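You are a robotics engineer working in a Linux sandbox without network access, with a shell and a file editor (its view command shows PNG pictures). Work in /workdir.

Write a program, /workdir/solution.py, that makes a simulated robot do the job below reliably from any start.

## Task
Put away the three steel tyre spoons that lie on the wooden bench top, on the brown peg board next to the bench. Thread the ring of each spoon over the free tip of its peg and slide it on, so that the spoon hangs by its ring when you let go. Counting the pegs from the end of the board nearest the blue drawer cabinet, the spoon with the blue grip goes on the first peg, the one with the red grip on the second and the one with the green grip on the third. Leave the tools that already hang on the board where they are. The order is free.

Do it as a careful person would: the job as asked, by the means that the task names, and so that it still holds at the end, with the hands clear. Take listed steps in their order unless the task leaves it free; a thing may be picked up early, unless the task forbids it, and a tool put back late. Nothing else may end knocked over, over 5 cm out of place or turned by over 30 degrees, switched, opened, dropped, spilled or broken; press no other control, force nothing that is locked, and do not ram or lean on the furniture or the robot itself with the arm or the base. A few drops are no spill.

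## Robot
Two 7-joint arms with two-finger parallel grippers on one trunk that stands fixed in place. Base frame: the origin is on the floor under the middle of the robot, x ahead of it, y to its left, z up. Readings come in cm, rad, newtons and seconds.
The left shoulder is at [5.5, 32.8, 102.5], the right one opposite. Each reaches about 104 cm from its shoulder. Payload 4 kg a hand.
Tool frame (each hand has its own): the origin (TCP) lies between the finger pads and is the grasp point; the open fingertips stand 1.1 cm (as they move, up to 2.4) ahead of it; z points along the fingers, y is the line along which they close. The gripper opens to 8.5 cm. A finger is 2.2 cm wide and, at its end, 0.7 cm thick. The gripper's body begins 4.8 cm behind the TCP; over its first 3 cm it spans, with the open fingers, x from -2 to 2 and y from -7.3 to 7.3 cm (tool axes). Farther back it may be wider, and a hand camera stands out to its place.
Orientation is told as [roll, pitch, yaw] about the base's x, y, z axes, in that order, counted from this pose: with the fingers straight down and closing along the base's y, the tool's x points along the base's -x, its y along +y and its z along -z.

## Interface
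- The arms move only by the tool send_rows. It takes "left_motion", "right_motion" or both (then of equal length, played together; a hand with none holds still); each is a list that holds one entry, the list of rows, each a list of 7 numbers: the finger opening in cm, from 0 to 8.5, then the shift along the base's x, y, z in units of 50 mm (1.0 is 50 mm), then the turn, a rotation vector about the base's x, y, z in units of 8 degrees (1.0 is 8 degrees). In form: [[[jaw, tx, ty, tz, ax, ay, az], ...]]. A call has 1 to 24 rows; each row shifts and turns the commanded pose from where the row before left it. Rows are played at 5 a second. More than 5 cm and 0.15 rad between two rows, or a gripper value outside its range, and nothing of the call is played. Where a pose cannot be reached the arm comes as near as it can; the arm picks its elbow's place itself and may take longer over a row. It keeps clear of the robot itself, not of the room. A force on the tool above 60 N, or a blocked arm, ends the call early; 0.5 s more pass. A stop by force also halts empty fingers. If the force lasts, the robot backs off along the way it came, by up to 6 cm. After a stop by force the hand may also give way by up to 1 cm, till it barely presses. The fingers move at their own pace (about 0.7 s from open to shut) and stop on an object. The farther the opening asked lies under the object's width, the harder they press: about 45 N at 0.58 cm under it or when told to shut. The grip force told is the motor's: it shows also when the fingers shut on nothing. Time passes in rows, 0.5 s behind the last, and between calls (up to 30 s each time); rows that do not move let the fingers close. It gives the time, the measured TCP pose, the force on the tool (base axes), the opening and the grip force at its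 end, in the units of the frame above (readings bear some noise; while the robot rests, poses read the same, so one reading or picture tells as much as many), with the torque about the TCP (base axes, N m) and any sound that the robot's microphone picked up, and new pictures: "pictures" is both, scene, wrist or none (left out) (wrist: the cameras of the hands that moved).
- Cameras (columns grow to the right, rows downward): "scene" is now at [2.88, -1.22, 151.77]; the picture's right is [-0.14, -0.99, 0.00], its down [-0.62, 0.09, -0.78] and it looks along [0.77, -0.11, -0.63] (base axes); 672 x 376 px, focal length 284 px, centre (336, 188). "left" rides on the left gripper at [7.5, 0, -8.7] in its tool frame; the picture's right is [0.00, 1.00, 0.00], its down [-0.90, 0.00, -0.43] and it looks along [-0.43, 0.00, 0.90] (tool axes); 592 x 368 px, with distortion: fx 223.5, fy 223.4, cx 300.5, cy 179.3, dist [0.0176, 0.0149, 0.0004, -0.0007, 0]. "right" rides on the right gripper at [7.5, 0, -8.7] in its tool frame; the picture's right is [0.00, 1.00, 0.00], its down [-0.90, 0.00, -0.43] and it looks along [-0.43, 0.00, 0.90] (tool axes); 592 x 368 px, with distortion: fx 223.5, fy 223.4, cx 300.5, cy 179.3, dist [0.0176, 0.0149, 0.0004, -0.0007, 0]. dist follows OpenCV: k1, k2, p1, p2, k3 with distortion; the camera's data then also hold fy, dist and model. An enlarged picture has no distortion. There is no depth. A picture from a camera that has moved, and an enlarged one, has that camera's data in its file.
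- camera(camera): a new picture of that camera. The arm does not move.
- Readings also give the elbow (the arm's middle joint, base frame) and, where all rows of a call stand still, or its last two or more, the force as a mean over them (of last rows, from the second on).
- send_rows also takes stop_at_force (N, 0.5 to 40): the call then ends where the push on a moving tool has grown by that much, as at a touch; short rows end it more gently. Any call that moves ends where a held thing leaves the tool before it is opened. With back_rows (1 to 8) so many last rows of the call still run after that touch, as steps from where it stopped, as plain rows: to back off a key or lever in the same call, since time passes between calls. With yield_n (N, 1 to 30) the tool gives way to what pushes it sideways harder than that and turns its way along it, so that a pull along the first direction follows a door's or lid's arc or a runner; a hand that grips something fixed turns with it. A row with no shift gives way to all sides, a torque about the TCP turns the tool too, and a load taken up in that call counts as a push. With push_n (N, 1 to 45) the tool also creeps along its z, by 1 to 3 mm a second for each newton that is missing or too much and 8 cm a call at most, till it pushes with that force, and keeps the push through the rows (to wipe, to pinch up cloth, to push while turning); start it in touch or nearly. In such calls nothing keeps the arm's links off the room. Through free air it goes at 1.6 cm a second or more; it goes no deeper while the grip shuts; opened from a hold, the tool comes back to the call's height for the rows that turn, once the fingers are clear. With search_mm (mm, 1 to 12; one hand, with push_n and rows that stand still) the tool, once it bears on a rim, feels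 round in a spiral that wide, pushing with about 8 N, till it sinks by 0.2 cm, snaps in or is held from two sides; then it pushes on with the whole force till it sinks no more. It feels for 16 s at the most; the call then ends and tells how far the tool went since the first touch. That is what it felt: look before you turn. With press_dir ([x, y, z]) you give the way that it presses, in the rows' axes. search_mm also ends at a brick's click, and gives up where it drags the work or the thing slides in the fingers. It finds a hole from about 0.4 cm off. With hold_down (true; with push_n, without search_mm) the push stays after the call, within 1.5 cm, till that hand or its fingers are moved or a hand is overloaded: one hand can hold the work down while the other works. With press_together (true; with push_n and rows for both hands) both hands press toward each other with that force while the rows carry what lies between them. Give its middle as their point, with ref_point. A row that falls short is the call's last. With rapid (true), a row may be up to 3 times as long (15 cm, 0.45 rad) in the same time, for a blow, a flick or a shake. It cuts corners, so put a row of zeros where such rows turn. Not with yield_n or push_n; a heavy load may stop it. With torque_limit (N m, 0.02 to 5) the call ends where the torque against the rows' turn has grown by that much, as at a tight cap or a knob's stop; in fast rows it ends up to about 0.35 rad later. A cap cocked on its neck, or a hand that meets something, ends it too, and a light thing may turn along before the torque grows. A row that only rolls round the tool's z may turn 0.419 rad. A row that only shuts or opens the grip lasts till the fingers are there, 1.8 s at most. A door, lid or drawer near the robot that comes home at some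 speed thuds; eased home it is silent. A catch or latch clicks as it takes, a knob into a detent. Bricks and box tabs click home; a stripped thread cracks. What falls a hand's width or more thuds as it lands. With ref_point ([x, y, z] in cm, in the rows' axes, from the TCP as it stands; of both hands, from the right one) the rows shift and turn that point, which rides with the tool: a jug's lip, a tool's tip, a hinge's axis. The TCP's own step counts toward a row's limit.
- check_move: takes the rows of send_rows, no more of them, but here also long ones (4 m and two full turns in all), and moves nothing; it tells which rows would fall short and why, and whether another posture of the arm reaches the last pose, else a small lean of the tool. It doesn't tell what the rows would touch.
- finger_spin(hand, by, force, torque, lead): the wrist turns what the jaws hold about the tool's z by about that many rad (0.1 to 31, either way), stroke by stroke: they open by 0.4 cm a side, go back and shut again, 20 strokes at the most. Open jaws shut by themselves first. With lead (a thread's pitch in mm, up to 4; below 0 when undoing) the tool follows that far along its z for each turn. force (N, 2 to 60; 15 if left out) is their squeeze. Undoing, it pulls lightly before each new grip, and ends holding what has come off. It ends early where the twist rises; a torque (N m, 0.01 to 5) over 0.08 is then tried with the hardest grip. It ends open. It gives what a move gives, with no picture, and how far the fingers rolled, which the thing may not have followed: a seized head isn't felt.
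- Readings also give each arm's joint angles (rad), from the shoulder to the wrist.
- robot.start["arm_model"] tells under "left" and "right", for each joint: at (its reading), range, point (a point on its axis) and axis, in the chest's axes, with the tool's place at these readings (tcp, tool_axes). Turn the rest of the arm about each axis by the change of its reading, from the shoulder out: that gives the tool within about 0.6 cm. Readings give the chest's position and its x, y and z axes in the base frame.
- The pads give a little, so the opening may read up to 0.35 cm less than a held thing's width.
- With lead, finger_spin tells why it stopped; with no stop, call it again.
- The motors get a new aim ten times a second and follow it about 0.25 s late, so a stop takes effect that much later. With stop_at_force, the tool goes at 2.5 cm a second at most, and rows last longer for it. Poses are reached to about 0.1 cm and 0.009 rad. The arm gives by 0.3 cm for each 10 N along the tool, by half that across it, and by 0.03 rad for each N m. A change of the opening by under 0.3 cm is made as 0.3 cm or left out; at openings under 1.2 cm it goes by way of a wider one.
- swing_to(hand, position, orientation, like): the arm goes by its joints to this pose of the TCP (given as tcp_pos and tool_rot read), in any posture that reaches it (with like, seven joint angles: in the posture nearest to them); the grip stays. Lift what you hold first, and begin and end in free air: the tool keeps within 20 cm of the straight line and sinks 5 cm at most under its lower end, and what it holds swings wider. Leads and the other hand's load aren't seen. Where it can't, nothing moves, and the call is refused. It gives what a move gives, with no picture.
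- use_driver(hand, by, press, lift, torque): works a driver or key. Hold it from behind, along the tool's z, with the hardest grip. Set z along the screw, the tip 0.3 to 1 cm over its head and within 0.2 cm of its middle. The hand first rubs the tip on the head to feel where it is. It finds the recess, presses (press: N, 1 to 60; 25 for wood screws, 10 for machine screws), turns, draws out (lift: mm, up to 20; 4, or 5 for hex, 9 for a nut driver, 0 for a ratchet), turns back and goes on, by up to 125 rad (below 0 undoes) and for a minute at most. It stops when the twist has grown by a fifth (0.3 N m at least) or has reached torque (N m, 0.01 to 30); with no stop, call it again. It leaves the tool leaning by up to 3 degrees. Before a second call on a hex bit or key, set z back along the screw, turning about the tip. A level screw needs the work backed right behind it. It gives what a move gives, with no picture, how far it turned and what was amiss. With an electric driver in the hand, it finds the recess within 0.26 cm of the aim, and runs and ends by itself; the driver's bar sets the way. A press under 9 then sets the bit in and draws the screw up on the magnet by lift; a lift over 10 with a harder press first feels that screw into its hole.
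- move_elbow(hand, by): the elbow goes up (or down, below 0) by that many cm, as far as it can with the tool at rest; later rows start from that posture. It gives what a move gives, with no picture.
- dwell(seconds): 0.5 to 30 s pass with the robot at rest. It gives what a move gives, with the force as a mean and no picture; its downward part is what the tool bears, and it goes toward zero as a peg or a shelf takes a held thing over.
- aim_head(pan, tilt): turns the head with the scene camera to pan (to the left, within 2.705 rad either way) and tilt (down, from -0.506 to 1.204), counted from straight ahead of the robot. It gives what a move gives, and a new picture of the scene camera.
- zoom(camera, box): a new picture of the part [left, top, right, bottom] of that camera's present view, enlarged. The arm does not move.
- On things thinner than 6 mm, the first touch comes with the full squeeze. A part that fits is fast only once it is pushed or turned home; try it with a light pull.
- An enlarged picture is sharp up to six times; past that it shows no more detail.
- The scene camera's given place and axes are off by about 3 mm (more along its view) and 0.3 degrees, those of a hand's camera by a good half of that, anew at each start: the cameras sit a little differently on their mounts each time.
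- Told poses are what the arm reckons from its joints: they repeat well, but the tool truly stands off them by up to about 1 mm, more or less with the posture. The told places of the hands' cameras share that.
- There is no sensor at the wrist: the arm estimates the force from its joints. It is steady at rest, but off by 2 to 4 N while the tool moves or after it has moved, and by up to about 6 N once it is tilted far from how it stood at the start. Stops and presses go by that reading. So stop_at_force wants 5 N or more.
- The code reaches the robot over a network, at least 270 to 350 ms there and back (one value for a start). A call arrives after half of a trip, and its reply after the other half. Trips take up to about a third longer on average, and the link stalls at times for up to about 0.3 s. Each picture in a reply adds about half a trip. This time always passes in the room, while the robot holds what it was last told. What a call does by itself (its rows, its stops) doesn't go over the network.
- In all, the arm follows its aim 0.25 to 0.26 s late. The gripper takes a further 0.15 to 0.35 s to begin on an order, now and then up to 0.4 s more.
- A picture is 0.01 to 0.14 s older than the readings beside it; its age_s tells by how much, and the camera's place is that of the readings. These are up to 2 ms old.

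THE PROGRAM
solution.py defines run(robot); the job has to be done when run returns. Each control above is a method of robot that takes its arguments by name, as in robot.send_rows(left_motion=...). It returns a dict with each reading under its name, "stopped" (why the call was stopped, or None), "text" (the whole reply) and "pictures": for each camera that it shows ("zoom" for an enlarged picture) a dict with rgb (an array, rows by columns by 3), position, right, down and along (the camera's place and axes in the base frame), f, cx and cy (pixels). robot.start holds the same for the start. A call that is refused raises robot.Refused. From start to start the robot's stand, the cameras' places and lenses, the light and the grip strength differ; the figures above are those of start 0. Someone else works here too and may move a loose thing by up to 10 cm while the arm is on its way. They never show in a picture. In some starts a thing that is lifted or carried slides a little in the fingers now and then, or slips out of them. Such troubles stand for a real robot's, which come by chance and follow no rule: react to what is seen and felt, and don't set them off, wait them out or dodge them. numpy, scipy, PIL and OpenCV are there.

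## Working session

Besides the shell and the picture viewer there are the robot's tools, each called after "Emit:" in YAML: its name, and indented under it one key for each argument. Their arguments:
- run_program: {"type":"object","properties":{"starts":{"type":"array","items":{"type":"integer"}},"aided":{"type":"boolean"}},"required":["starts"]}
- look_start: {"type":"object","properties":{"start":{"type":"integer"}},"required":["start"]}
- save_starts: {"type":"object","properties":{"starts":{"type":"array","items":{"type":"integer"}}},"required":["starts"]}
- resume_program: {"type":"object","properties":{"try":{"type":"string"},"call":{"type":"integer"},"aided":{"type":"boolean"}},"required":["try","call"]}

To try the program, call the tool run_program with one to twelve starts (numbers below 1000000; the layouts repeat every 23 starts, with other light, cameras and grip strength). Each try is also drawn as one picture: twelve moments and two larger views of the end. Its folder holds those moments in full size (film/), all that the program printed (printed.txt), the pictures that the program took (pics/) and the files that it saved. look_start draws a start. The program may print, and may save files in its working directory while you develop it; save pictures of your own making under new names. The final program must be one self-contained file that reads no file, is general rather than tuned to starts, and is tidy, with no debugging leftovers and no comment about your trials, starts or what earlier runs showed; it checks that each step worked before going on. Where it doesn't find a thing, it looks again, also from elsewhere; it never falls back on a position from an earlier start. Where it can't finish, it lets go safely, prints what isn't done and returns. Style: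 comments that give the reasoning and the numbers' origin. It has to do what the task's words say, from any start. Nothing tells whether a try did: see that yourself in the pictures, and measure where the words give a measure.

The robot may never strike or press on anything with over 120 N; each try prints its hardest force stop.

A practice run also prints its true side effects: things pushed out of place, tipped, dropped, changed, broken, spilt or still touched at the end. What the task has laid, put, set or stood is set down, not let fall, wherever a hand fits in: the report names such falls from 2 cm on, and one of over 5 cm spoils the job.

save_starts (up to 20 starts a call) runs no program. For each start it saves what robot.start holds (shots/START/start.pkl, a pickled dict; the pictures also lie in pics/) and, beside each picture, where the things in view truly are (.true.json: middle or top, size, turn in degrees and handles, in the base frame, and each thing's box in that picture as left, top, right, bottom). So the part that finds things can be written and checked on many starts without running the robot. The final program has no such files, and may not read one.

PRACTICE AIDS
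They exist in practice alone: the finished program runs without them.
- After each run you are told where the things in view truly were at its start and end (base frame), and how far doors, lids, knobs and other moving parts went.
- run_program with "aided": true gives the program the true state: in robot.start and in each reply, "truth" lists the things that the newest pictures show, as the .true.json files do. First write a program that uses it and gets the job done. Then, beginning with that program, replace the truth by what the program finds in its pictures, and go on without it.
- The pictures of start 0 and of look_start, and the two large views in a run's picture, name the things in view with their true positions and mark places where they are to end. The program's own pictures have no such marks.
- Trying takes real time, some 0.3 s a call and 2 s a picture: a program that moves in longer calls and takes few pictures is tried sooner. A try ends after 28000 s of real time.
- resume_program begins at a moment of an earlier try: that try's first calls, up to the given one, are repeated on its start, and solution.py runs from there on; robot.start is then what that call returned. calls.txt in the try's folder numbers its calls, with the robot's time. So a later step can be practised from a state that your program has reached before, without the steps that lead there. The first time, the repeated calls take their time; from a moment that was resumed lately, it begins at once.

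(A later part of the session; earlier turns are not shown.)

```bash
cd /workdir && ls && ls runs | tail -20 && wc -l dev/*.py solution.py && cat dev/build.sh dev/lg.sh
```

```text
dev
pics
runs
shots
solution.py
start0
007_start4
008_start4
009_start11
009_start2
009_start3
009_start5
009_start6
009_start7
009_start8
009_start9
010_start11
010_start7
010_start8
011_start11
011_start7
012_start11
012_start3
012_start4
013_start11
013_start4
    47 dev/dbg.py
    19 dev/e1.py
    63 dev/e2.py
    14 dev/geo.py
    24 dev/kin.py
    40 dev/lib0.py
    19 dev/mont.py
   443 dev/p1.py
   443 dev/p1_v1.py
   595 dev/p2.py
   533 dev/p2_v1.py
     3 dev/quiet.py
    18 dev/slips.py
    22 dev/t1.py
    34 dev/t2.py
  1085 solution.py
  3402 total
#!/bin/sh
cd /workdir
if [ "$1" = clean ]; then cat dev/p1.py dev/p2.py > solution.py; else cat dev/p1.py dev/p2.py dev/dbg.py $2 > solution.py; fi
python3 -c "import ast;ast.parse(open('solution.py').read())"
#!/bin/sh
# lg.sh run from to
awk -v a=$2 -v b=$3 '{ if ($1 ~ /^[0-9]+$/) n=$1; if (n>=a && n<=b) print }' runs/$1/log.txt | grep -v " camera \| zoom \| aim_head " | sed -e 's/array//g; s/send_rows/rows/; s/stopped in row/STOP/; s/(right hand): //; s/  */ /g' | cut -c1-${4:-170}
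```

```bash
cd /workdir && cat dev/p1.py
```

```text
"""Hang the three tyre spoons that lie on the bench on the first three pegs of the board.

The head camera finds a spoon and the right hand takes it from above by its coloured grip, with the
ring right in front of the hand's camera. Tipped forward, that hand holds the spoon upright and looks
through the ring at the peg. Ring and peg are thus measured by one camera, whose mounting error
cancels. Lengths are in cm, angles in rad and forces in N.
"""
import itertools
from collections import namedtuple
from contextlib import suppress

import cv2
import numpy as np
from scipy import ndimage
from scipy.optimize import least_squares
from scipy.spatial.transform import Rotation

UP = np.array([0.0, 0.0, 1.0])

# Place of each spoon in the row of pegs, as the task gives it.
PEG_OF = {"blue": 0, "red": 1, "green": 2}

# The spoons' measures, read off close pictures of the hand camera. Only their lengths differ.
HOLE_RADIUS, RING_RADIUS, STEEL_HALF = 1.07, 1.8, 0.25
GRIP_FROM, GRIP_TO = 3.05, 10.85        # the grip's two ends, counted from the ring's middle
GRIP_WIDTH, GRIP_HALF = 2.4, 0.5        # its width and half its thickness
SHAFT_WIDTH = 1.9
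BLADE_END = {"blue": 24.5, "red": 22.0, "green": 29.5}      # also from the ring's middle

# The pegs' measures, found likewise: a level rod whose last centimetre is bent upward.
PEG_RADIUS, PEG_LENGTH, TIP_RISE, TIP_RUN = 0.3, 9.0, 0.5, 1.0
FLANGE_RADIUS = 0.9
KNOB_DEPTH = 3.5                        # the drawers' knobs stand out so far over the cabinets' foot

# The hand. With the jaws narrowed the fingertips stand 2.2 ahead of the TCP, and 0.2 more when shut
# on a grip. Lifted that much off the bench before they shut, they hold a spoon's middle 1.9 ahead.
NARROW, WIDE = 4.2, 8.5
TIPS_AHEAD, TIPS_LIFT, PAD_AHEAD = 2.2, 0.2, 1.9
# Its outline seen along the fingers (tool x, y): camera, wrist housing, narrowed fingers, wrist.
HAND_OUTLINE = np.array([[x, side * y, 0.0] for x, y in ((10, 2), (8.5, 4.6), (2, 5.3), (-2, 5.3), (-4.7, 2))
                         for side in (-1, 1)])
# How far from the ring to take hold, best first. Up to 9.7 the pads lie wholly on the grip and the
# camera, 7.5 from the TCP, sees the hole. Farther down the shaft will do to move a spoon on the bench.
HOLDS_TO_HANG = (8.2, 8.9, 9.6)
HOLDS_TO_SHIFT = (9.6, 12.2, 13.6, 15.0, 16.4)
MOST_TILT = np.radians(25)              # tipped further in the fingers, the camera would meet the peg
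MOST_CREEP = 0.45                       # toward the fingertips: half of what the pads cover of a grip

# Stations in the free air, set by the robot's own build: before each shoulder for a hand that points
# down, and higher up for the right hand when it is level. The joint angles are those of a posture
# that has the elbow up and outward, and the wrist joints near the middle of their ranges.
HOME = {"right": np.array([40.0, -38.0, 115.0]), "left": np.array([26.0, 52.0, 115.0])}
POSTURE = {"right": [-0.09, 0.07, 0.07, 1.45, 0.0, 1.62, 0.16], "left": [-0.6, 0.05, 0.0, 1.55, 0.0, 1.55, 0.6]}
FRONT = np.array([50.0, -40.0, 132.0])

# A spoon's pose: the ring's middle, and axes (columns) toward the ring, across, and into its face.
# These are the axes of a tool that holds the spoon squarely.
Spoon = namedtuple("Spoon", "ring axes")
# A tool's pose; with axes None it stays turned as it is.
Pose = namedtuple("Pose", "tcp axes")
# A peg: the middle of the tip's end face, and the level direction from there to the board.
Peg = namedtuple("Peg", "tip inward")
# The cabinets' foot: the level direction square to it, and its distance that way from the origin.
Cabinets = namedtuple("Cabinets", "toward distance")


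# ------------------------------------------------------------------------------------- geometry

def unit(vector):
    return vector / np.linalg.norm(vector, axis=-1, keepdims=True)


def wrap(angle):
    return (angle + np.pi) % (2 * np.pi) - np.pi


def heading_of(vector):
    return np.arctan2(vector[1], vector[0])


def level(heading):
    return np.array([np.cos(heading), np.sin(heading), 0.0])


def frame(x_axis, z_axis):
    return np.column_stack([x_axis, np.cross(z_axis, x_axis), z_axis])


def flat(heading):
    """Axes of a tool that points down, or of a lying spoon, with camera or ring toward heading."""
    return frame(level(heading), -UP)


def upright(inward):
    """Axes of a tool that points along inward, or of a hanging spoon, with camera or ring on top."""
    return frame(UP, inward)


def turn(rotation_vector):
    return Rotation.from_rotvec(rotation_vector).as_matrix()


def pitch_of(axes):
    """How far a tool is tipped from pointing down toward pointing level, with the camera rising."""
    return np.arctan2(axes[2, 0], -axes[2, 2])


def crossing(rays):
    """The point nearest to all (origin, direction) rays."""
    across = [np.eye(3) - np.outer(way, way) for _, way in rays]
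    return np.linalg.lstsq(sum(across), sum(a @ eye for a, (eye, _) in zip(across, rays)), rcond=None)[0]


class View:
    """A picture together with the camera that took it."""

    def __init__(self, picture):
        self.rgb = cv2.GaussianBlur(picture["rgb"].astype(np.float32), (0, 0), 0.7)
        # Ratios of colours don't change with the light's strength; the 10 calms the grain in shadows.
        self.log = np.log(self.rgb + 10)
        self.eye = np.array(picture["position"], float)
        self.axes = np.array([picture[name] for name in ("right", "down", "along")], float)
        self.focal = np.array([picture["f"], picture.get("fy", picture["f"])], float)
        self.centre = np.array([picture["cx"], picture["cy"]], float)
        self.dist = np.array(picture.get("dist", np.zeros(5)), float)

    def _distort(self, point):
        k1, k2, p1, p2, k3 = self.dist
        x, y = point[..., 0], point[..., 1]
        r2 = x * x + y * y
        gain = 1 + r2 * (k1 + r2 * (k2 + r2 * k3))
        return np.stack([x * gain + 2 * p1 * x * y + p2 * (r2 + 2 * x * x),
                         y * gain + p1 * (r2 + 2 * y * y) + 2 * p2 * x * y], axis=-1)

    def depth(self, points):
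        return (points - self.eye) @ self.axes[2]

    def pixels(self, points):
        local = (points - self.eye) @ self.axes.T
        return self._distort(local[..., :2] / np.maximum(local[..., 2:], 1e-3)) * self.focal + self.centre

    def rays(self, pixels):
        seen = (np.asarray(pixels, float) - self.centre) / self.focal
        point = seen
        for _ in range(8):
            point = point + seen - self._distort(point)
        return unit(point @ self.axes[:2] + self.axes[2])

    def on_level(self, pixels, height):
        """Where the rays through these pixels meet the level plane of that height."""
        rays = self.rays(pixels)
        return self.eye + rays * (height - self.eye[2]) / np.minimum(rays[..., 2:], -1e-3)

    def sample(self, image, points):
        """The values of a one-channel image where the points show; NaN outside the picture."""
        pixels = self.pixels(points)
        return ndimage.map_coordinates(image, [pixels[..., 1], pixels[..., 0]], order=1, cval=np.nan)

    def greyness(self):
        """About 0 on steel, and -0.4 to -0.7 on wood, on the board and on coloured things."""
        return self.log.min(axis=2) - self.log.max(axis=2)


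# --------------------------------------------------------------------------------------- spoons

def tint(image, colour):
    """By how much the grip's own colour channel outdoes the other two."""
    own = ("red", "green", "blue").index(colour)
    others = np.delete(image, own, axis=2)
    return image[..., own] - (others[..., 0] if colour == "blue" else others.max(axis=2))


# Log tints midway between a grip (blue 0.5 and more, red 0.75, green 0.25) and whatever comes
# nearest to it (steel 0.05, wood 0.35 for red).
TINT_LIMIT = {"blue": 0.28, "red": 0.56, "green": 0.13}


def outline():
    """Points on a spoon's visible edges in its own axes, their outward normals, and their part."""
    edges = []
    for along in np.linspace(GRIP_FROM + 0.4, GRIP_TO - 0.4, 12):
        edges += [([-along, side * GRIP_WIDTH / 2, -0.25], [0, side, 0], "side") for side in (-1, 1)]
    for across in np.linspace(-0.7, 0.7, 8):
        edges.append(([-GRIP_FROM, across, -STEEL_HALF], [1, 0, 0], "end"))
        edges.append(([-GRIP_TO, across, -STEEL_HALF], [-1, 0, 0], "end"))
    for angle in np.linspace(-np.pi, np.pi, 20, endpoint=False):
        radial = level(angle)
        edges.append((HOLE_RADIUS * radial - STEEL_HALF * UP, radial, "ring"))
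        if abs(angle) < 2.3:            # beyond that the neck joins the ring
            edges.append((RING_RADIUS * radial - STEEL_HALF * UP, radial, "ring"))
    return tuple(np.array(column) for column in zip(*edges))


EDGE_POINTS, EDGE_NORMALS, EDGE_PARTS = outline()


def edge_offsets(view, colour, spoon, reach):
    """How far along its normal each outline point is from the best edge in reach (NaN: none)."""
    steps = np.linspace(-reach, reach, 25)
    probes = spoon.ring + (EDGE_POINTS[:, None] + steps[:, None] * EDGE_NORMALS[:, None]) @ spoon.axes.T
    # The grip's edge is a fall of its tint. Steel mirrors the room, so its edge is any change.
    grip = view.sample(tint(view.rgb, colour), probes)
    steel = np.stack([view.sample(view.rgb[..., channel], probes) for channel in range(3)], axis=-1)
    change = np.where((EDGE_PARTS == "ring")[:, None], np.linalg.norm(np.diff(steel, axis=1), axis=2),
                      -np.diff(grip, axis=1))
    change = np.clip(np.nan_to_num(change), 0, None)
    middles = (steps[1:] + steps[:-1]) / 2
    peak = np.argmax(change * np.exp(-0.5 * (middles / reach) ** 2), axis=1)
    strength = change[np.arange(len(peak)), peak]
    weight = change ** 2 * (np.abs(np.arange(len(middles)) - peak[:, None]) <= 2) + 1e-9
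    offsets = weight @ middles / weight.sum(axis=1)
    # An edge is to be steeper than 3 grey levels a pixel, which the cameras' grain doesn't reach.
    stride = np.linalg.norm(view.pixels(probes[:, 13]) - view.pixels(probes[:, 12]), axis=1)
    return np.where((strength > 3 * stride) & (peak > 0) & (peak < len(middles) - 1), offsets, np.nan)


def fit_spoon(view, colour, guess, leeway):
    """Draw the outline of guess onto the picture's edges.

    leeway holds how far the guess may be off: three shifts and three turns in the spoon's axes,
    about the grip's middle. Returns the pose, and the share of each part's points that lie on an edge.
    """
    pivot = np.array([-(GRIP_FROM + GRIP_TO) / 2, 0, 0])

    def pose(change):
        axes = guess.axes @ turn(change[3:])
        return Spoon(guess.ring + guess.axes @ (pivot + change[:3]) - axes @ pivot, axes)

    def shown(spoon, points):
        return view.pixels(spoon.ring + points @ spoon.axes.T)

    change = np.zeros(6)
    # The last reach stays under half the ring's width (0.73), so its two edges aren't mixed up.
    for reach in (0.8, 0.5, 0.3, 0.3):
        spoon = pose(change)
        offsets = edge_offsets(view, colour, spoon, reach)
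        used = np.isfinite(offsets) & ((EDGE_PARTS != "ring") | (reach < 0.4))
        if used.sum() < 6:
            break
        points, normals = EDGE_POINTS[used], EDGE_NORMALS[used]
        found = shown(spoon, points + offsets[used, None] * normals)
        tangent = unit(shown(spoon, points + 0.1 * np.cross(UP, normals)) - shown(spoon, points))
        across = tangent[:, ::-1] * [1, -1]
        for _ in range(3):
            # Points that stay over about a pixel off belong to something else, and lose their say.
            def misses(trial):
                return np.sum((shown(pose(trial), points) - found) * across, axis=1)
            weight = 1 / np.hypot(1, misses(change) / (8 * reach ** 2 + 0.3))
            change = least_squares(lambda trial: np.r_[weight * misses(trial), trial / leeway], change).x
    spoon = pose(change)
    close = max(0.15, view.depth(spoon.ring) / view.focal[0])
    on_edge = np.abs(edge_offsets(view, colour, spoon, 2 * close)) < close
    # Points outside the picture don't count against it, as long as half of a part is left.
    inside = np.isfinite(view.sample(view.rgb[..., 0], spoon.ring + EDGE_POINTS @ spoon.axes.T))
    return spoon, {part: on_edge[EDGE_PARTS == part].mean() / max(inside[EDGE_PARTS == part].mean(), 0.5)
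                   for part in ("side", "end", "ring")}


def steel_contrast(view, spoon):
    """How much greyer ring and shaft are than the hole and the ground beside them."""
    angles = np.linspace(0, 2 * np.pi, 12, endpoint=False)
    circle = np.array([level(angle) for angle in angles])
    shaft = np.array([[-along, 0, 0] for along in np.linspace(GRIP_TO + 1, GRIP_TO + 8, 12)])
    beside = np.array([0, 2.2, 0])
    greyness = view.greyness()

    def mean(points):
        values = view.sample(greyness, spoon.ring + points @ spoon.axes.T)
        return np.nanmean(values) if np.isfinite(values).any() else np.nan

    ring = mean(circle * (HOLE_RADIUS + RING_RADIUS) / 2) - mean(circle * HOLE_RADIUS / 3)
    return np.nansum([ring, mean(shaft) - mean(np.vstack([shaft + beside, shaft - beside]))])


def find_spoon(view, colour, heights):
    """The spoon of that colour that lies flat between the two heights, or None.

    Laid back onto a level plane, its grip is a filled oblong of known proportions whose size tells
    how far down it is. The rag, the cabinets and the other coloured things fail these tests.
    """
    mask = (tint(view.log, colour) > TINT_LIMIT[colour]).astype(np.uint8)
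    mask = cv2.morphologyEx(mask, cv2.MORPH_CLOSE, np.ones((3, 3), np.uint8))
    middle_height = np.mean(heights) + GRIP_HALF
    best, best_contrast = None, 0.15    # a spoon gives 0.3 to 0.9, bare wood about 0
    for contour in cv2.findContours(mask, cv2.RETR_EXTERNAL, cv2.CHAIN_APPROX_NONE)[0]:
        if len(contour) < 20:
            continue
        points = view.on_level(contour[:, 0], middle_height)[:, :2].astype(np.float32)
        centre, (length, width), degrees = cv2.minAreaRect(points)
        if length < width:
            length, width, degrees = width, length, degrees + 90
        if not 2.2 * width < length < 5.5 * width or cv2.contourArea(points) < 0.65 * length * width:
            continue
        middle = view.eye + (np.r_[centre, middle_height] - view.eye) * (GRIP_TO - GRIP_FROM) / length
        # The size is good to about a tenth of the distance.
        height = np.clip(middle[2], *heights)
        if abs(height - middle[2]) > 0.15 * (view.eye[2] - height):
            continue
        middle = view.on_level(view.pixels(middle), height + STEEL_HALF) - STEEL_HALF * UP
        for heading in np.radians([degrees, degrees + 180]):
            spoon = Spoon(middle + level(heading) * (GRIP_FROM + GRIP_TO) / 2, flat(heading))
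            contrast = steel_contrast(view, spoon)
            if contrast > best_contrast:
                best, best_contrast = spoon, contrast
    return best


def held_spoon(view, colour, tcp, axes):
    """The spoon between the fingers of the tool at (tcp, axes), or None if it doesn't show there.

    The pads leave it two freedoms: to slide lengthwise and to tip about the closing line. Both
    are searched for the pose that has the grip's colour just inside its ends and none just outside.
    """
    own = np.clip(tint(view.log, colour) / TINT_LIMIT[colour], 0, 2)
    margins = np.array([0.15, 0.4, 0.9])
    along = np.r_[GRIP_FROM + margins, GRIP_TO - margins, GRIP_FROM - margins, GRIP_TO + margins]
    sign = np.repeat([1, -1], 6)
    pads = tcp + axes[:, 2] * PAD_AHEAD
    distances = np.arange(2.5, 15.0, 0.15)
    best, best_score = None, 0.0
    for tilt in np.radians(np.arange(-20, 61, 2)):
        tipped = axes @ turn([0, tilt, 0])
        points = pads + (distances[:, None] - along)[..., None] * tipped[:, 0] - STEEL_HALF * tipped[:, 2]
        scores = np.nan_to_num(view.sample(own, points)) @ sign
        if scores.max() > best_score:
            best, best_score = Spoon(pads + distances[scores.argmax()] * tipped[:, 0], tipped), scores.max()
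    if best is None:
        return None
    spoon, shares = fit_spoon(view, colour, best, np.array([0.5, 0.3, 0.3, 0.02, 0.15, 0.04]))
    return spoon if shares["side"] > 0.5 and shares["end"] > 0.4 else None


def find_cabinets(view, middle):
    """The foot of the drawer cabinets, which is where the wood about the spoons' middle ends."""
    cells = middle[:2] + np.stack(np.meshgrid(np.arange(-30, 55, 0.5), np.arange(-35, 35, 0.5), indexing="ij"), axis=-1)
    points = np.concatenate([cells, np.full_like(cells[..., :1], middle[2] - GRIP_HALF)], axis=-1)
    blueness = view.sample(view.log[..., 2] - view.log[..., 0], points)
    redness = view.sample(view.log[..., 0] - view.log[..., 1], points)
    near = np.linalg.norm(cells - middle[:2], axis=-1) < 12
    blueness -= np.nanmedian(blueness[near])
    redness -= np.nanmedian(redness[near])
    # Drawer fronts and floor are 0.25 or more bluer than the wood; knots are up to 0.3 redder.
    wood = ndimage.binary_opening((blueness < 0.14) & (redness > -0.1) & (redness < 0.35))
    labels, _ = ndimage.label(wood)
    bench = labels == np.argmax(np.bincount(labels[near & wood], minlength=1))
    far = np.array([cells[np.flatnonzero(bench[:, column])[-1], column]
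                    for column in np.flatnonzero(bench.sum(axis=0) > 20)])
    # Medians pass over the columns where something hides the wood.
    half = len(far) // 2
    spans = far[half:2 * half] - far[:half]
    toward = unit(np.array([1.0, -np.median(spans[:, 0] / spans[:, 1]), 0.0]))
    return Cabinets(toward, np.median(far @ toward[:2]))


# ----------------------------------------------------------------------------------------- pegs

def steel_on_board(view):
    """How much bluer each pixel is than the brown about it, and the mask of brown surroundings.

    A peg's rod mirrors the board and hardly shows, but its end face and its flange are grey.
    """
    blueness = view.log[..., 2] - view.log[..., 0]
    ground = cv2.medianBlur(np.clip(100 * blueness + 150, 0, 255).astype(np.uint8), 41) / 100 - 1.5
    brown = ground < -0.37              # the board gives -0.45 to -0.75, the wall above -0.3
    return (np.clip(blueness - ground, 0, None) * brown).astype(np.float32), brown


def round_spots(steel, radius):
    """Middles of the round spots of about that radius (pixels), strongest first."""
    size = max(1.3, 0.7 * radius)
    xx, yy, xy = (-size ** 2 * ndimage.gaussian_filter(steel, size, order=order)
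                  for order in ((0, 2), (2, 0), (1, 1)))
    # The lesser of the two curvatures is high on a spot and nil along a rod or an edge.
    roundness = (xx + yy) / 2 - np.hypot((xx - yy) / 2, xy)
    rows, columns = np.nonzero((roundness == ndimage.maximum_filter(roundness, 5)) & (roundness > 0.025))
    spots = []
    for index in np.argsort(-roundness[rows, columns])[:40]:
        row, column = rows[index], columns[index]
        patch = roundness[max(row - 2, 0):row + 3, max(column - 2, 0):column + 3]
        if patch.shape == (5, 5):
            down, right = ndimage.center_of_mass(np.clip(patch - 0.5 * patch[2, 2], 0, None))
            spots.append([column + right - 2, row + down - 2])
    return np.array(spots).reshape(-1, 2)


def shared_spots(views, spots):
    """The points in space at which at least three views show a spot."""
    found = []
    for first, second in itertools.combinations(range(len(views)), 2):
        for rays in itertools.product(views[first].rays(spots[first]), views[second].rays(spots[second])):
            normal = np.cross(*rays)
            gap = (views[first].eye - views[second].eye) @ normal
            if np.linalg.norm(normal) < 0.1 or abs(gap) > 0.2 * np.linalg.norm(normal):
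                continue
            point = crossing([(views[first].eye, rays[0]), (views[second].eye, rays[1])])
            sightings = []
            for view, pixels in zip(views, spots):
                misses = np.linalg.norm(pixels - view.pixels(point), axis=1)
                if len(misses) and misses.min() < 2 and 5 < view.depth(point) < 80:
                    sightings.append((view.eye, view.rays(pixels[misses.argmin()])))
            if len(sightings) >= 3:
                found.append((len(sightings), crossing(sightings)))
    points = []
    for _, point in sorted(found, key=lambda entry: -entry[0]):
        if all(np.linalg.norm(point - other) > 1.5 for other in points):
            points.append(point)
    return points


def find_pegs(views, distance, bench):
    """The row of pegs seen from about that distance, counted from the bench's side.

    Also tells whether the row begins where the board does, so that no first peg can be missing.
    """
    steel, brown = zip(*(steel_on_board(view) for view in views))
    scale = views[0].focal[0] / distance
    blurred = [ndimage.gaussian_filter(image, 0.4 * FLANGE_RADIUS * scale) for image in steel]
    looking = heading_of(views[0].axes[2])
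    ways = np.array([level(looking + change) for change in np.radians(np.arange(-40, 41, 2))])
    pegs = []
    for tip in shared_spots(views, [round_spots(image, PEG_RADIUS * scale) for image in steel]):
        # Screws and glints make spots too, but only a tip has a flange one peg's length behind it.
        flanges = tip + PEG_LENGTH * ways - TIP_RISE * UP
        seen = np.sort([np.nan_to_num(view.sample(image, flanges)) for view, image in zip(views, blurred)], axis=0)
        if seen[1].max() > 0.08:
            pegs.append(Peg(tip, ways[seen[1].argmax()]))

    def in_line_with(peg):
        return [other.tip for other in pegs if abs(other.tip[2] - peg.tip[2]) < 0.5
                and other.inward @ peg.inward > 0.98
                and abs((other.tip - peg.tip) @ peg.inward) < 0.5 + 0.1 * np.linalg.norm(other.tip - peg.tip)]

    tips = sorted(max(map(in_line_with, pegs), key=len, default=[]), key=lambda tip: np.linalg.norm(tip - bench))
    if len(tips) < 2:
        return [], False
    # The board stands square to the pegs, so the row of tips gives their direction more finely.
    onward = level(heading_of(tips[-1] - tips[0]))
    inward = np.cross(UP, onward) * np.sign(np.cross(UP, onward) @ level(looking))
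    spacing = np.linalg.norm(np.diff(tips, axis=0), axis=1).min()
    before = tips[0] + PEG_LENGTH * inward - spacing * onward - np.outer([1, 2, 3], UP)
    board_before = np.array([view.sample(mask.astype(float), before) for view, mask in zip(views, brown)])
    begins = np.sum(board_before < 0.5) > 2 * np.sum(board_before >= 0.5)
    return [Peg(tip, inward) for tip in tips], bool(begins)
```

```bash
cd /workdir && sed -n 1,420p dev/p2.py
```

```text
# --------------------------------------------------------------------------------------- motion

class Setback(Exception):
    """A step didn't work out; the text says how."""


class Blocked(Setback):
    """A step can't work as things lie now, so there is no use in trying it again at once."""


class Link:
    """The robot's controls, with the newest readings kept."""

    def __init__(self, robot):
        self.robot = robot
        self.readings = dict(robot.start)

    def call(self, control, **arguments):
        try:
            reply = getattr(self.robot, control)(**arguments)
        except self.robot.Refused as refusal:
            raise Setback(f"{control} was refused ({refusal})") from None
        self.readings.update(reply)
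        return reply

    def view(self, control, picture, **arguments):
        return View(self.call(control, **arguments)["pictures"][picture])


class Arm:
    """One arm: where its tool is, what it can reach, and moves to a given pose."""

    ZERO_AXES = np.diag([-1.0, 1.0, -1.0])      # the tool's axes when roll, pitch and yaw read zero

    def __init__(self, link, side):
        self.link, self.side, self.jaw = link, side, WIDE
        model = link.readings["arm_model"][side]
        shoulder, elbow, wrist = np.array(model["point"])[[1, 3, 5]]
        self.shoulder = link.readings["chest position"] + shoulder @ np.array(link.readings["chest axes"])
        # 1.5 short of the stretched arm leaves the elbow bent by 0.4 rad.
        self.span = np.linalg.norm(elbow - shoulder) + np.linalg.norm(wrist - elbow) - 1.5
        self.hand_length = np.linalg.norm(model["tcp"] - wrist)

    def reading(self, name):
        return np.array(self.link.readings[f"{self.side}_{name}"], float)

    @property
    def tcp(self):
        return self.reading("tcp_pos")

    @property
    def axes(self):
        return Rotation.from_euler("xyz", self.reading("tool_rot")).as_matrix() @ self.ZERO_AXES

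    @property
    def holding(self):
        """Whether something keeps the shut jaws apart; the grip force shows on nothing too."""
        return self.jaw == 0 and self.reading("opening") > 0.3

    def is_at(self, tcp, axes):
        return np.linalg.norm(self.tcp - tcp) < 1.0 and np.trace(self.axes.T @ axes) > 2.99

    def outward(self, tcp):
        return heading_of(tcp - self.shoulder)

    def twist(self, pose):
        """The camera's heading, counted from the arm's own. The last joint gives 3.05 to either side."""
        return wrap(heading_of(pose.axes[:, 1]) + np.pi / 2 - self.outward(pose.tcp))

    def spare_reach(self, tcp):
        """How much farther out than tcp the tool could stand, pointing down."""
        wrist = tcp + self.hand_length * UP - self.shoulder
        return np.sqrt(max(self.span ** 2 - wrist[2] ** 2, 0)) - np.linalg.norm(wrist[:2])

    def within_reach(self, tcp):
        return tcp + min(self.spare_reach(tcp), 0) * level(self.outward(tcp))

    def look(self):
        return self.link.view("camera", self.side, camera=self.side)

    def _send(self, steps, **options):
        """Play rows of shifts and rotation vectors. Gives the reason if they are stopped."""
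        for part in np.array_split(steps, -(-len(steps) // 24)):
            rows = np.column_stack([np.full(len(part), self.jaw), part[:, :3] / 5, np.degrees(part[:, 3:]) / 8])
            stopped = self.link.call("send_rows", **{f"{self.side}_motion": [rows.tolist()]}, **options)["stopped"]
            if stopped:
                return stopped
        return None

    def _steps(self, start, goal, step):
        """A straight way with an even change of heading and pitch, eased so as not to jerk a load."""
        def angles(pose):
            return np.array([self.outward(pose.tcp) + self.twist(pose), pitch_of(pose.axes)])

        shift = goal.tcp - start.tcp
        change = np.zeros(2) if goal.axes is None else angles(goal) - angles(start)
        count = int(max(np.linalg.norm(shift) / step, np.linalg.norm(change) / 0.12)) + 2      # 0.15 is the limit
        shares = np.minimum(np.minimum(np.arange(count), np.arange(count)[::-1]) + 1, 2.0)
        shares /= shares.sum()
        way = [start.axes] + [flat(heading) @ turn([0, pitch, 0])
                              for heading, pitch in angles(start) + np.outer(np.cumsum(shares), change)]
        turns = Rotation.from_matrix([after @ before.T for before, after in zip(way, way[1:])]).as_rotvec()
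        return np.column_stack([np.outer(shares, shift), turns])

    def follow(self, poses, step=3.5, guard=None):
        """Go through the poses by step cm a row, giving up at a push of guard newtons."""
        starts = [Pose(self.tcp, self.axes)] + poses
        steps = np.vstack([self._steps(start, goal, step) for start, goal in zip(starts, poses)])
        stopped = self._send(steps) if guard is None else self._send(steps, stop_at_force=guard)
        if stopped:
            raise Setback(f"a move was stopped ({stopped})")
        if np.linalg.norm(self.tcp - poses[-1].tcp) > 1.0:
            raise Setback(f"the {self.side} hand fell short of its aim")

    def move(self, tcp, axes=None, **options):
        self.follow([Pose(tcp, axes)], **options)

    def sink(self, depth, step, force=6):
        """Go down until the tool touches, and tell if it did. 6 N is just above the reading's drift."""
        steps = self._steps(Pose(self.tcp, self.axes), Pose(self.tcp - depth * UP, None), step)
        return self._send(steps, stop_at_force=force) is not None

    def set_jaw(self, opening):
        """Open or shut. The still rows let the squeeze build up, or a freed spoon come to rest."""
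        self.jaw = opening
        self._send(np.zeros((3, 6)))

    def take_posture(self):
        """Go home in the working posture. Rows leave the elbow to drift toward the joints' limits."""
        angles = Rotation.from_matrix(flat(0.0) @ self.ZERO_AXES).as_euler("xyz")
        for higher in range(6):
            if np.abs(self.reading("joint angles") - POSTURE[self.side]).max() < 0.4:
                return
            home = HOME[self.side] + higher * UP
            try:
                self.link.call("swing_to", hand=self.side, position=home.tolist(), orientation=angles.tolist(),
                               like=POSTURE[self.side])
            except Setback:
                # The planner may find no way from one pose and yet find one from another.
                with suppress(Setback):
                    self.move(home, flat(0.0))
        raise Setback(f"the {self.side} arm didn't get to its working posture")


# ------------------------------------------------------------------------------------------ job

def grip_middle(spoon):
    return spoon.ring - spoon.axes[:, 0] * (GRIP_FROM + GRIP_TO) / 2


def grasp_point(spoon, hold):
    return spoon.ring - hold * spoon.axes[:, 0] + PAD_AHEAD * UP


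def tilt_of(held):
    """How far a spoon, given in the tool's axes, has tipped with its blade away from the hand."""
    return np.arctan2(-held.axes[2, 0], held.axes[0, 0])


def pad_depth(held):
    """How far ahead of the TCP such a spoon passes between the pads."""
    return held.ring[2] + held.ring[0] * np.tan(tilt_of(held))


def lying_spoon(view, colour, heights):
    """The lying spoon with its pose refined by its outline, or None."""
    spoon = find_spoon(view, colour, heights)
    if spoon is None:
        return None
    height_leeway = 0.1 + (heights[1] - heights[0]) / 4
    spoon, shares = fit_spoon(view, colour, spoon, np.array([2, 2, height_leeway, 0.01, 0.01, 0.2]))
    return Spoon(spoon.ring, flat(heading_of(spoon.axes[:, 0]))) if shares["side"] > 0.5 else None


class Job:
    def __init__(self, robot):
        self.link = Link(robot)
        self.right, self.left = Arm(self.link, "right"), Arm(self.link, "left")
        self.waiting = list(PEG_OF)     # the spoons not yet seen to hang
        self.height = None              # of a lying spoon's middle
        self.felt = False               # whether that height is known by touch
        self.cabinets = None
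        self.mid_bench = None           # the place over which spoons are stood up
        self.pegs = []
        self.colour = None              # of the spoon being dealt with
        self.held = None                # its last known pose in the tool's axes
        self.seated = None              # its depth between the pads in a sound grasp

    # ---- stations

    def at_board(self, arm):
        return pitch_of(arm.axes) > 1.0 and np.linalg.norm(arm.tcp - FRONT) < np.linalg.norm(arm.tcp - self.mid_bench)

    def go_home(self, arm):
        """Bring an empty hand to its place beside the bench, pointing down with the camera ahead."""
        if self.at_board(arm):
            self.go_front()
        elif not arm.is_at(HOME[arm.side], flat(0.0)):
            # Up first: by 4 to clear a spoon between the fingers, then to 13 for all else on the bench.
            for lift in (4, 13):
                height = self.height + PAD_AHEAD + lift
                if arm.tcp[2] < height - 2:
                    arm.move(arm.within_reach(np.r_[arm.tcp[:2], height]))
            with suppress(Setback):
                arm.move(HOME[arm.side], flat(0.0))
        arm.take_posture()

    def go_front(self):
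        """Bring the right hand to its place before the board, level and with the camera on top."""
        if not self.right.is_at(FRONT, upright(level(0.0))):
            self.right.move(FRONT, upright(level(0.0)))

    # ---- looking

    def look_down(self, pan):
        return self.link.view("aim_head", "scene", pan=pan, tilt=0.95)

    def locate(self, colour):
        """Find a spoon on the bench with the head, or failing that with the hand from above."""
        heights = (65.0, 105.0) if self.height is None else (self.height,) * 2      # at first, any work bench
        for pan in (0.1, 0.6, -0.4):
            view = self.look_down(pan)
            spoon = find_spoon(view, colour, heights)
            if spoon is not None:
                # Enlarged four times, the grip's size gives its distance to about a centimetre.
                size = np.array(view.rgb.shape[1::-1])
                corner = np.clip(view.pixels(grip_middle(spoon)) - size / 8, 0, size * 0.75).astype(int)
                box = np.r_[corner, corner + size // 4].tolist()
                spoon = lying_spoon(self.link.view("zoom", "zoom", camera="scene", box=box), colour, heights)
            if spoon is not None:
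                return spoon
        self.right.take_posture()
        for sideways in (15.0, 35.0, 55.0):
            self.right.move(self.right.within_reach(HOME["right"] + [0, sideways, -3]))
            spoon = lying_spoon(self.right.look(), colour, heights)
            if spoon is not None:
                break
        self.right.move(HOME["right"])
        return spoon

    def survey_bench(self):
        """Measure the bench by the spoons on it, and settle their order."""
        seen = {colour: self.locate(colour) for colour in PEG_OF}
        grips = {colour: grip_middle(spoon) for colour, spoon in seen.items() if spoon is not None}
        if not grips:
            raise Setback("no spoon is to be seen on the bench")
        shoulder, middle = self.right.shoulder, np.mean(list(grips.values()), axis=0)
        self.height = middle[2]
        self.cabinets = find_cabinets(self.look_down(0.1), middle)
        # Halfway across the bench, which is 40 deep before the cabinets, and so far from the shoulder
        # that the level hand (31 long) and the folded arm (25) fit in between.
        toward = self.cabinets.toward
        ahead = self.cabinets.distance - 21 - shoulder @ toward
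        place = shoulder + ahead * toward + np.sqrt(max(58 ** 2 - ahead ** 2, 0)) * np.cross(UP, toward)
        self.mid_bench = np.r_[place[:2], FRONT[2]]
        # Farthest first: a spoon that slips out falls away from the robot, and so onto bare wood.
        self.waiting.sort(key=lambda colour: -np.linalg.norm(grips.get(colour, shoulder) - shoulder))

    def views_about(self, tcp, inward, sideways, upward):
        """Pictures from four corners about tcp. Rows of like pegs need the change of height to match up."""
        views = []
        for side, up in ((-1, -1), (-0.7, 1), (1, 0.7), (0.7, -1)):
            self.right.move(tcp + side * sideways * np.cross(UP, inward) + up * upward * UP, upright(inward))
            views.append(self.right.look())
        return views

    def survey_pegs(self):
        """Find the row of pegs from afar, then count and measure its first three from nearby."""
        self.go_front()
        # The camera looks 25 degrees down, and the tips' end faces look up: so from above.
        for heading, offset in ((0.0, [0, 0, 10]), (0.0, [5, -10, 4]), (-0.6, [0, -12, 14]), (0.3, [0, 8, 18])):
            views = self.views_about(FRONT + offset, level(heading), 7.0, 4.0)
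            row, _ = find_pegs(views, 35.0, self.mid_bench)
            if row:
                break
        else:
            raise Setback("the row of pegs was not found")
        first, spacing = row[0], row[1].tip - row[0].tip
        # Seen from beyond the second peg, the first tip would show against the wall, so the views keep
        # between the two. Later ones go a peg back, in case the row's beginning was missed from afar.
        for standoff, place in ((9.0, 0.4), (12.0, 0.2), (9.0, -0.6), (12.0, -1.0)):
            views = self.views_about(first.tip + place * spacing - standoff * first.inward, first.inward, 5.0, 3.0)
            row, begins = find_pegs(views, standoff + 10.0, self.mid_bench)
            gaps = np.linalg.norm(np.diff([peg.tip for peg in row[:3]], axis=0), axis=-1)
            if begins and len(row) >= 3 and np.ptp(gaps) < 0.15 * gaps.min():
                self.pegs = row[:3]
                return
        raise Setback("the first three pegs of the board were not found")

    def look_in_hand(self, arm):
        """Measure anew how the spoon sits in the fingers."""
        for _ in range(2):
            view = arm.look()
            if not arm.holding:
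                raise Setback("it slipped out of the fingers")
            spoon = held_spoon(view, self.colour, arm.tcp, arm.axes)
            if spoon is not None:
                self.held = Spoon((spoon.ring - arm.tcp) @ arm.axes, arm.axes.T @ spoon.axes)
                return
        raise Setback("it doesn't show between the fingers")

    def check_hold(self):
        """Measure the spoon in the right hand, and make sure it can still be hung as it sits there."""
        self.look_in_hand(self.right)
        # With the ring under 4 from the pads, fingers and peg would come within a centimetre or two.
        if abs(tilt_of(self.held)) > MOST_TILT or not 4.0 < self.held.ring[0] < 11.0:
            raise Setback("it has slid too far in the fingers")

    def hangs(self, colour):
        """Whether the spoon shows upright before the board, with its ring round its peg's rod."""
        peg = self.pegs[PEG_OF[colour]]
        axes = upright(peg.inward)
        rest = peg.tip - (TIP_RISE + HOLE_RADIUS - PEG_RADIUS) * UP
        self.right.jaw = WIDE
        for sideways in (0.0, 2.0):
            self.right.move(rest - 8 * peg.inward - 6 * UP + sideways * axes[:, 1], axes)
            view = self.right.look()
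            for depth in (4.5, 2.5, 6.5):
                guess = Spoon(rest + depth * peg.inward, axes)
                spoon, shares = fit_spoon(view, colour, guess, np.array([0.5, 0.5, 2, 0.1, 0.05, 0.05]))
                miss = (spoon.ring - rest) @ axes
                if min(shares.values()) > 0.5 and np.hypot(*miss[:2]) < 0.6 and TIP_RUN < miss[2] < PEG_LENGTH:
                    return True
        return False

    # ---- at the bench

    def room(self, arm, spoon, hold):
        """The least of the hand's gap to the drawers' knobs, the arm's spare reach and its spare twist."""
        tcp = grasp_point(spoon, hold)
        front = np.max((tcp + HAND_OUTLINE @ spoon.axes.T) @ self.cabinets.toward)
        return min(self.cabinets.distance - KNOB_DEPTH - front, arm.spare_reach(tcp + 4 * UP) + 1.5,
                   10 * (3.05 - abs(arm.twist(Pose(tcp, spoon.axes)))))

    def best_hold(self, arm, spoon, holds, margin=2.0):
        """The head's picture is off by up to a centimetre at the cabinets; twice that is kept free."""
        return next((hold for hold in holds if self.room(arm, spoon, hold) > margin), None)

    def still_there(self, arm, spoon):
        """The spoon's pose from close above; someone may have moved it while the hand came down."""
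        seen, shares = fit_spoon(arm.look(), self.colour, spoon, np.array([0.5, 0.5, 0.2, 0.01, 0.01, 0.05]))
        if shares["side"] < 0.5 or shares["end"] < 0.4 or np.linalg.norm(seen.ring - spoon.ring) > 0.7:
            raise Setback("it no longer lies where it did")
        return Spoon(seen.ring, flat(heading_of(seen.axes[:, 0])))

    def grasp(self, arm, spoon, hold):
        """Come down on a lying spoon, looking on the way, and shut the fingers on it."""
        self.go_home(arm)
        arm.jaw = NARROW
        for _ in range(3):
            # The farther down the shaft, the higher the camera has to be to take in the whole grip.
            arm.move(arm.within_reach(grasp_point(spoon, hold) + max(12, hold) * UP), spoon.axes)
            expected, spoon = spoon, lying_spoon(arm.look(), self.colour, (self.height - 4, self.height + 4))
            if spoon is None:
                raise Setback("it doesn't show under the hand")
            if self.room(arm, spoon, hold) < 0.5:
                raise Setback("it now lies where this grasp has no room")
            if np.linalg.norm(spoon.ring - expected.ring) < 2.5:
                break
        # At 2 above the grasp the fingertips still clear anything that lies flat on the bench.
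        arm.move(grasp_point(spoon, hold) + 2 * UP, spoon.axes, guard=15)
        spoon = self.still_there(arm, spoon)
        arm.move(grasp_point(spoon, hold) + 1.2 * UP, spoon.axes)
        # A grip is only 1 thick and the picture has its height to 0.5, so the bench is found by touch.
        touched = arm.sink(3.4, 0.2)
        height = arm.tcp[2] - TIPS_AHEAD + GRIP_HALF
        if not touched or height > spoon.ring[2] + 0.9:
            raise Setback("the fingertips didn't meet the bench beside it")
        self.height, self.felt = min(height, self.height) if self.felt else height, True
        arm.move(arm.tcp + TIPS_LIFT * UP)
        spoon = self.still_there(arm, spoon)
        self.held = Spoon((spoon.ring - arm.tcp) @ arm.axes, np.eye(3))
        # A finger that came down on something else holds the spoon that much nearer its tip.
        self.seated = pad_depth(self.held) - (height - self.height)
        arm.set_jaw(0.0)
        if not SHAFT_WIDTH - 0.4 < arm.reading("opening") < GRIP_WIDTH + 0.4:
            arm.set_jaw(NARROW)
            raise Setback("the fingers didn't shut on it")

    def way_up(self):
        """Poses over mid-bench from flat to upright. The blade keeps 4 above the wood for as long as
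        the spoon could drop out of the fingertips, so that it would fall flat nearby."""
        heading = self.right.outward(self.mid_bench)
        overhang, tilt = BLADE_END[self.colour] - self.held.ring[0], max(tilt_of(self.held), 0)
        poses = []
        for pitch in np.radians([0, 60]):
            height = self.height + 4 + PAD_AHEAD * np.cos(pitch) + overhang * np.sin(pitch + tilt)
            poses.append(Pose(np.r_[self.mid_bench[:2], height], flat(heading) @ turn([0, pitch, 0])))
        return poses + [Pose(self.mid_bench, upright(level(heading)))]

    def stand_up(self, most_creep):
        """Lift the grasped spoon and turn it upright while it is still over the bench.

        Held flat, it leaves the fingertips if it slides by a centimetre. Upright, it slides lengthwise
        and its ring is too wide to pass the pads, so only in that pose is it carried over the floor.
        """
        low, *rest = self.way_up()
        self.right.move(self.right.tcp + 4 * UP, step=1.5)
        # Heading outward, the hand tips in the arm's own plane and the wrist needn't spin round.
        self.right.move(*low)
        self.right.follow(rest)
        self.check_hold()
        if pad_depth(self.held) - self.seated > most_creep:
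            raise Setback("it sits too near the fingertips")

    def set_down(self, arm):
        """Lower the flat spoon onto what is under it and let go. A drooping blade just swivels up."""
        above = arm.tcp[2] - self.height - PAD_AHEAD
        if above < 1.5 or not arm.sink(above - 0.8, 1.0, force=15):
            arm.sink(2.0, 0.2)
        arm.set_jaw(NARROW)

    def lay_back(self, arm):
        """Put the held spoon back on the bench, retracing the way up from wherever it has got to."""
        if self.at_board(arm):
            self.go_front()
        if pitch_of(arm.axes) > 0.1:
            with suppress(Setback):
```

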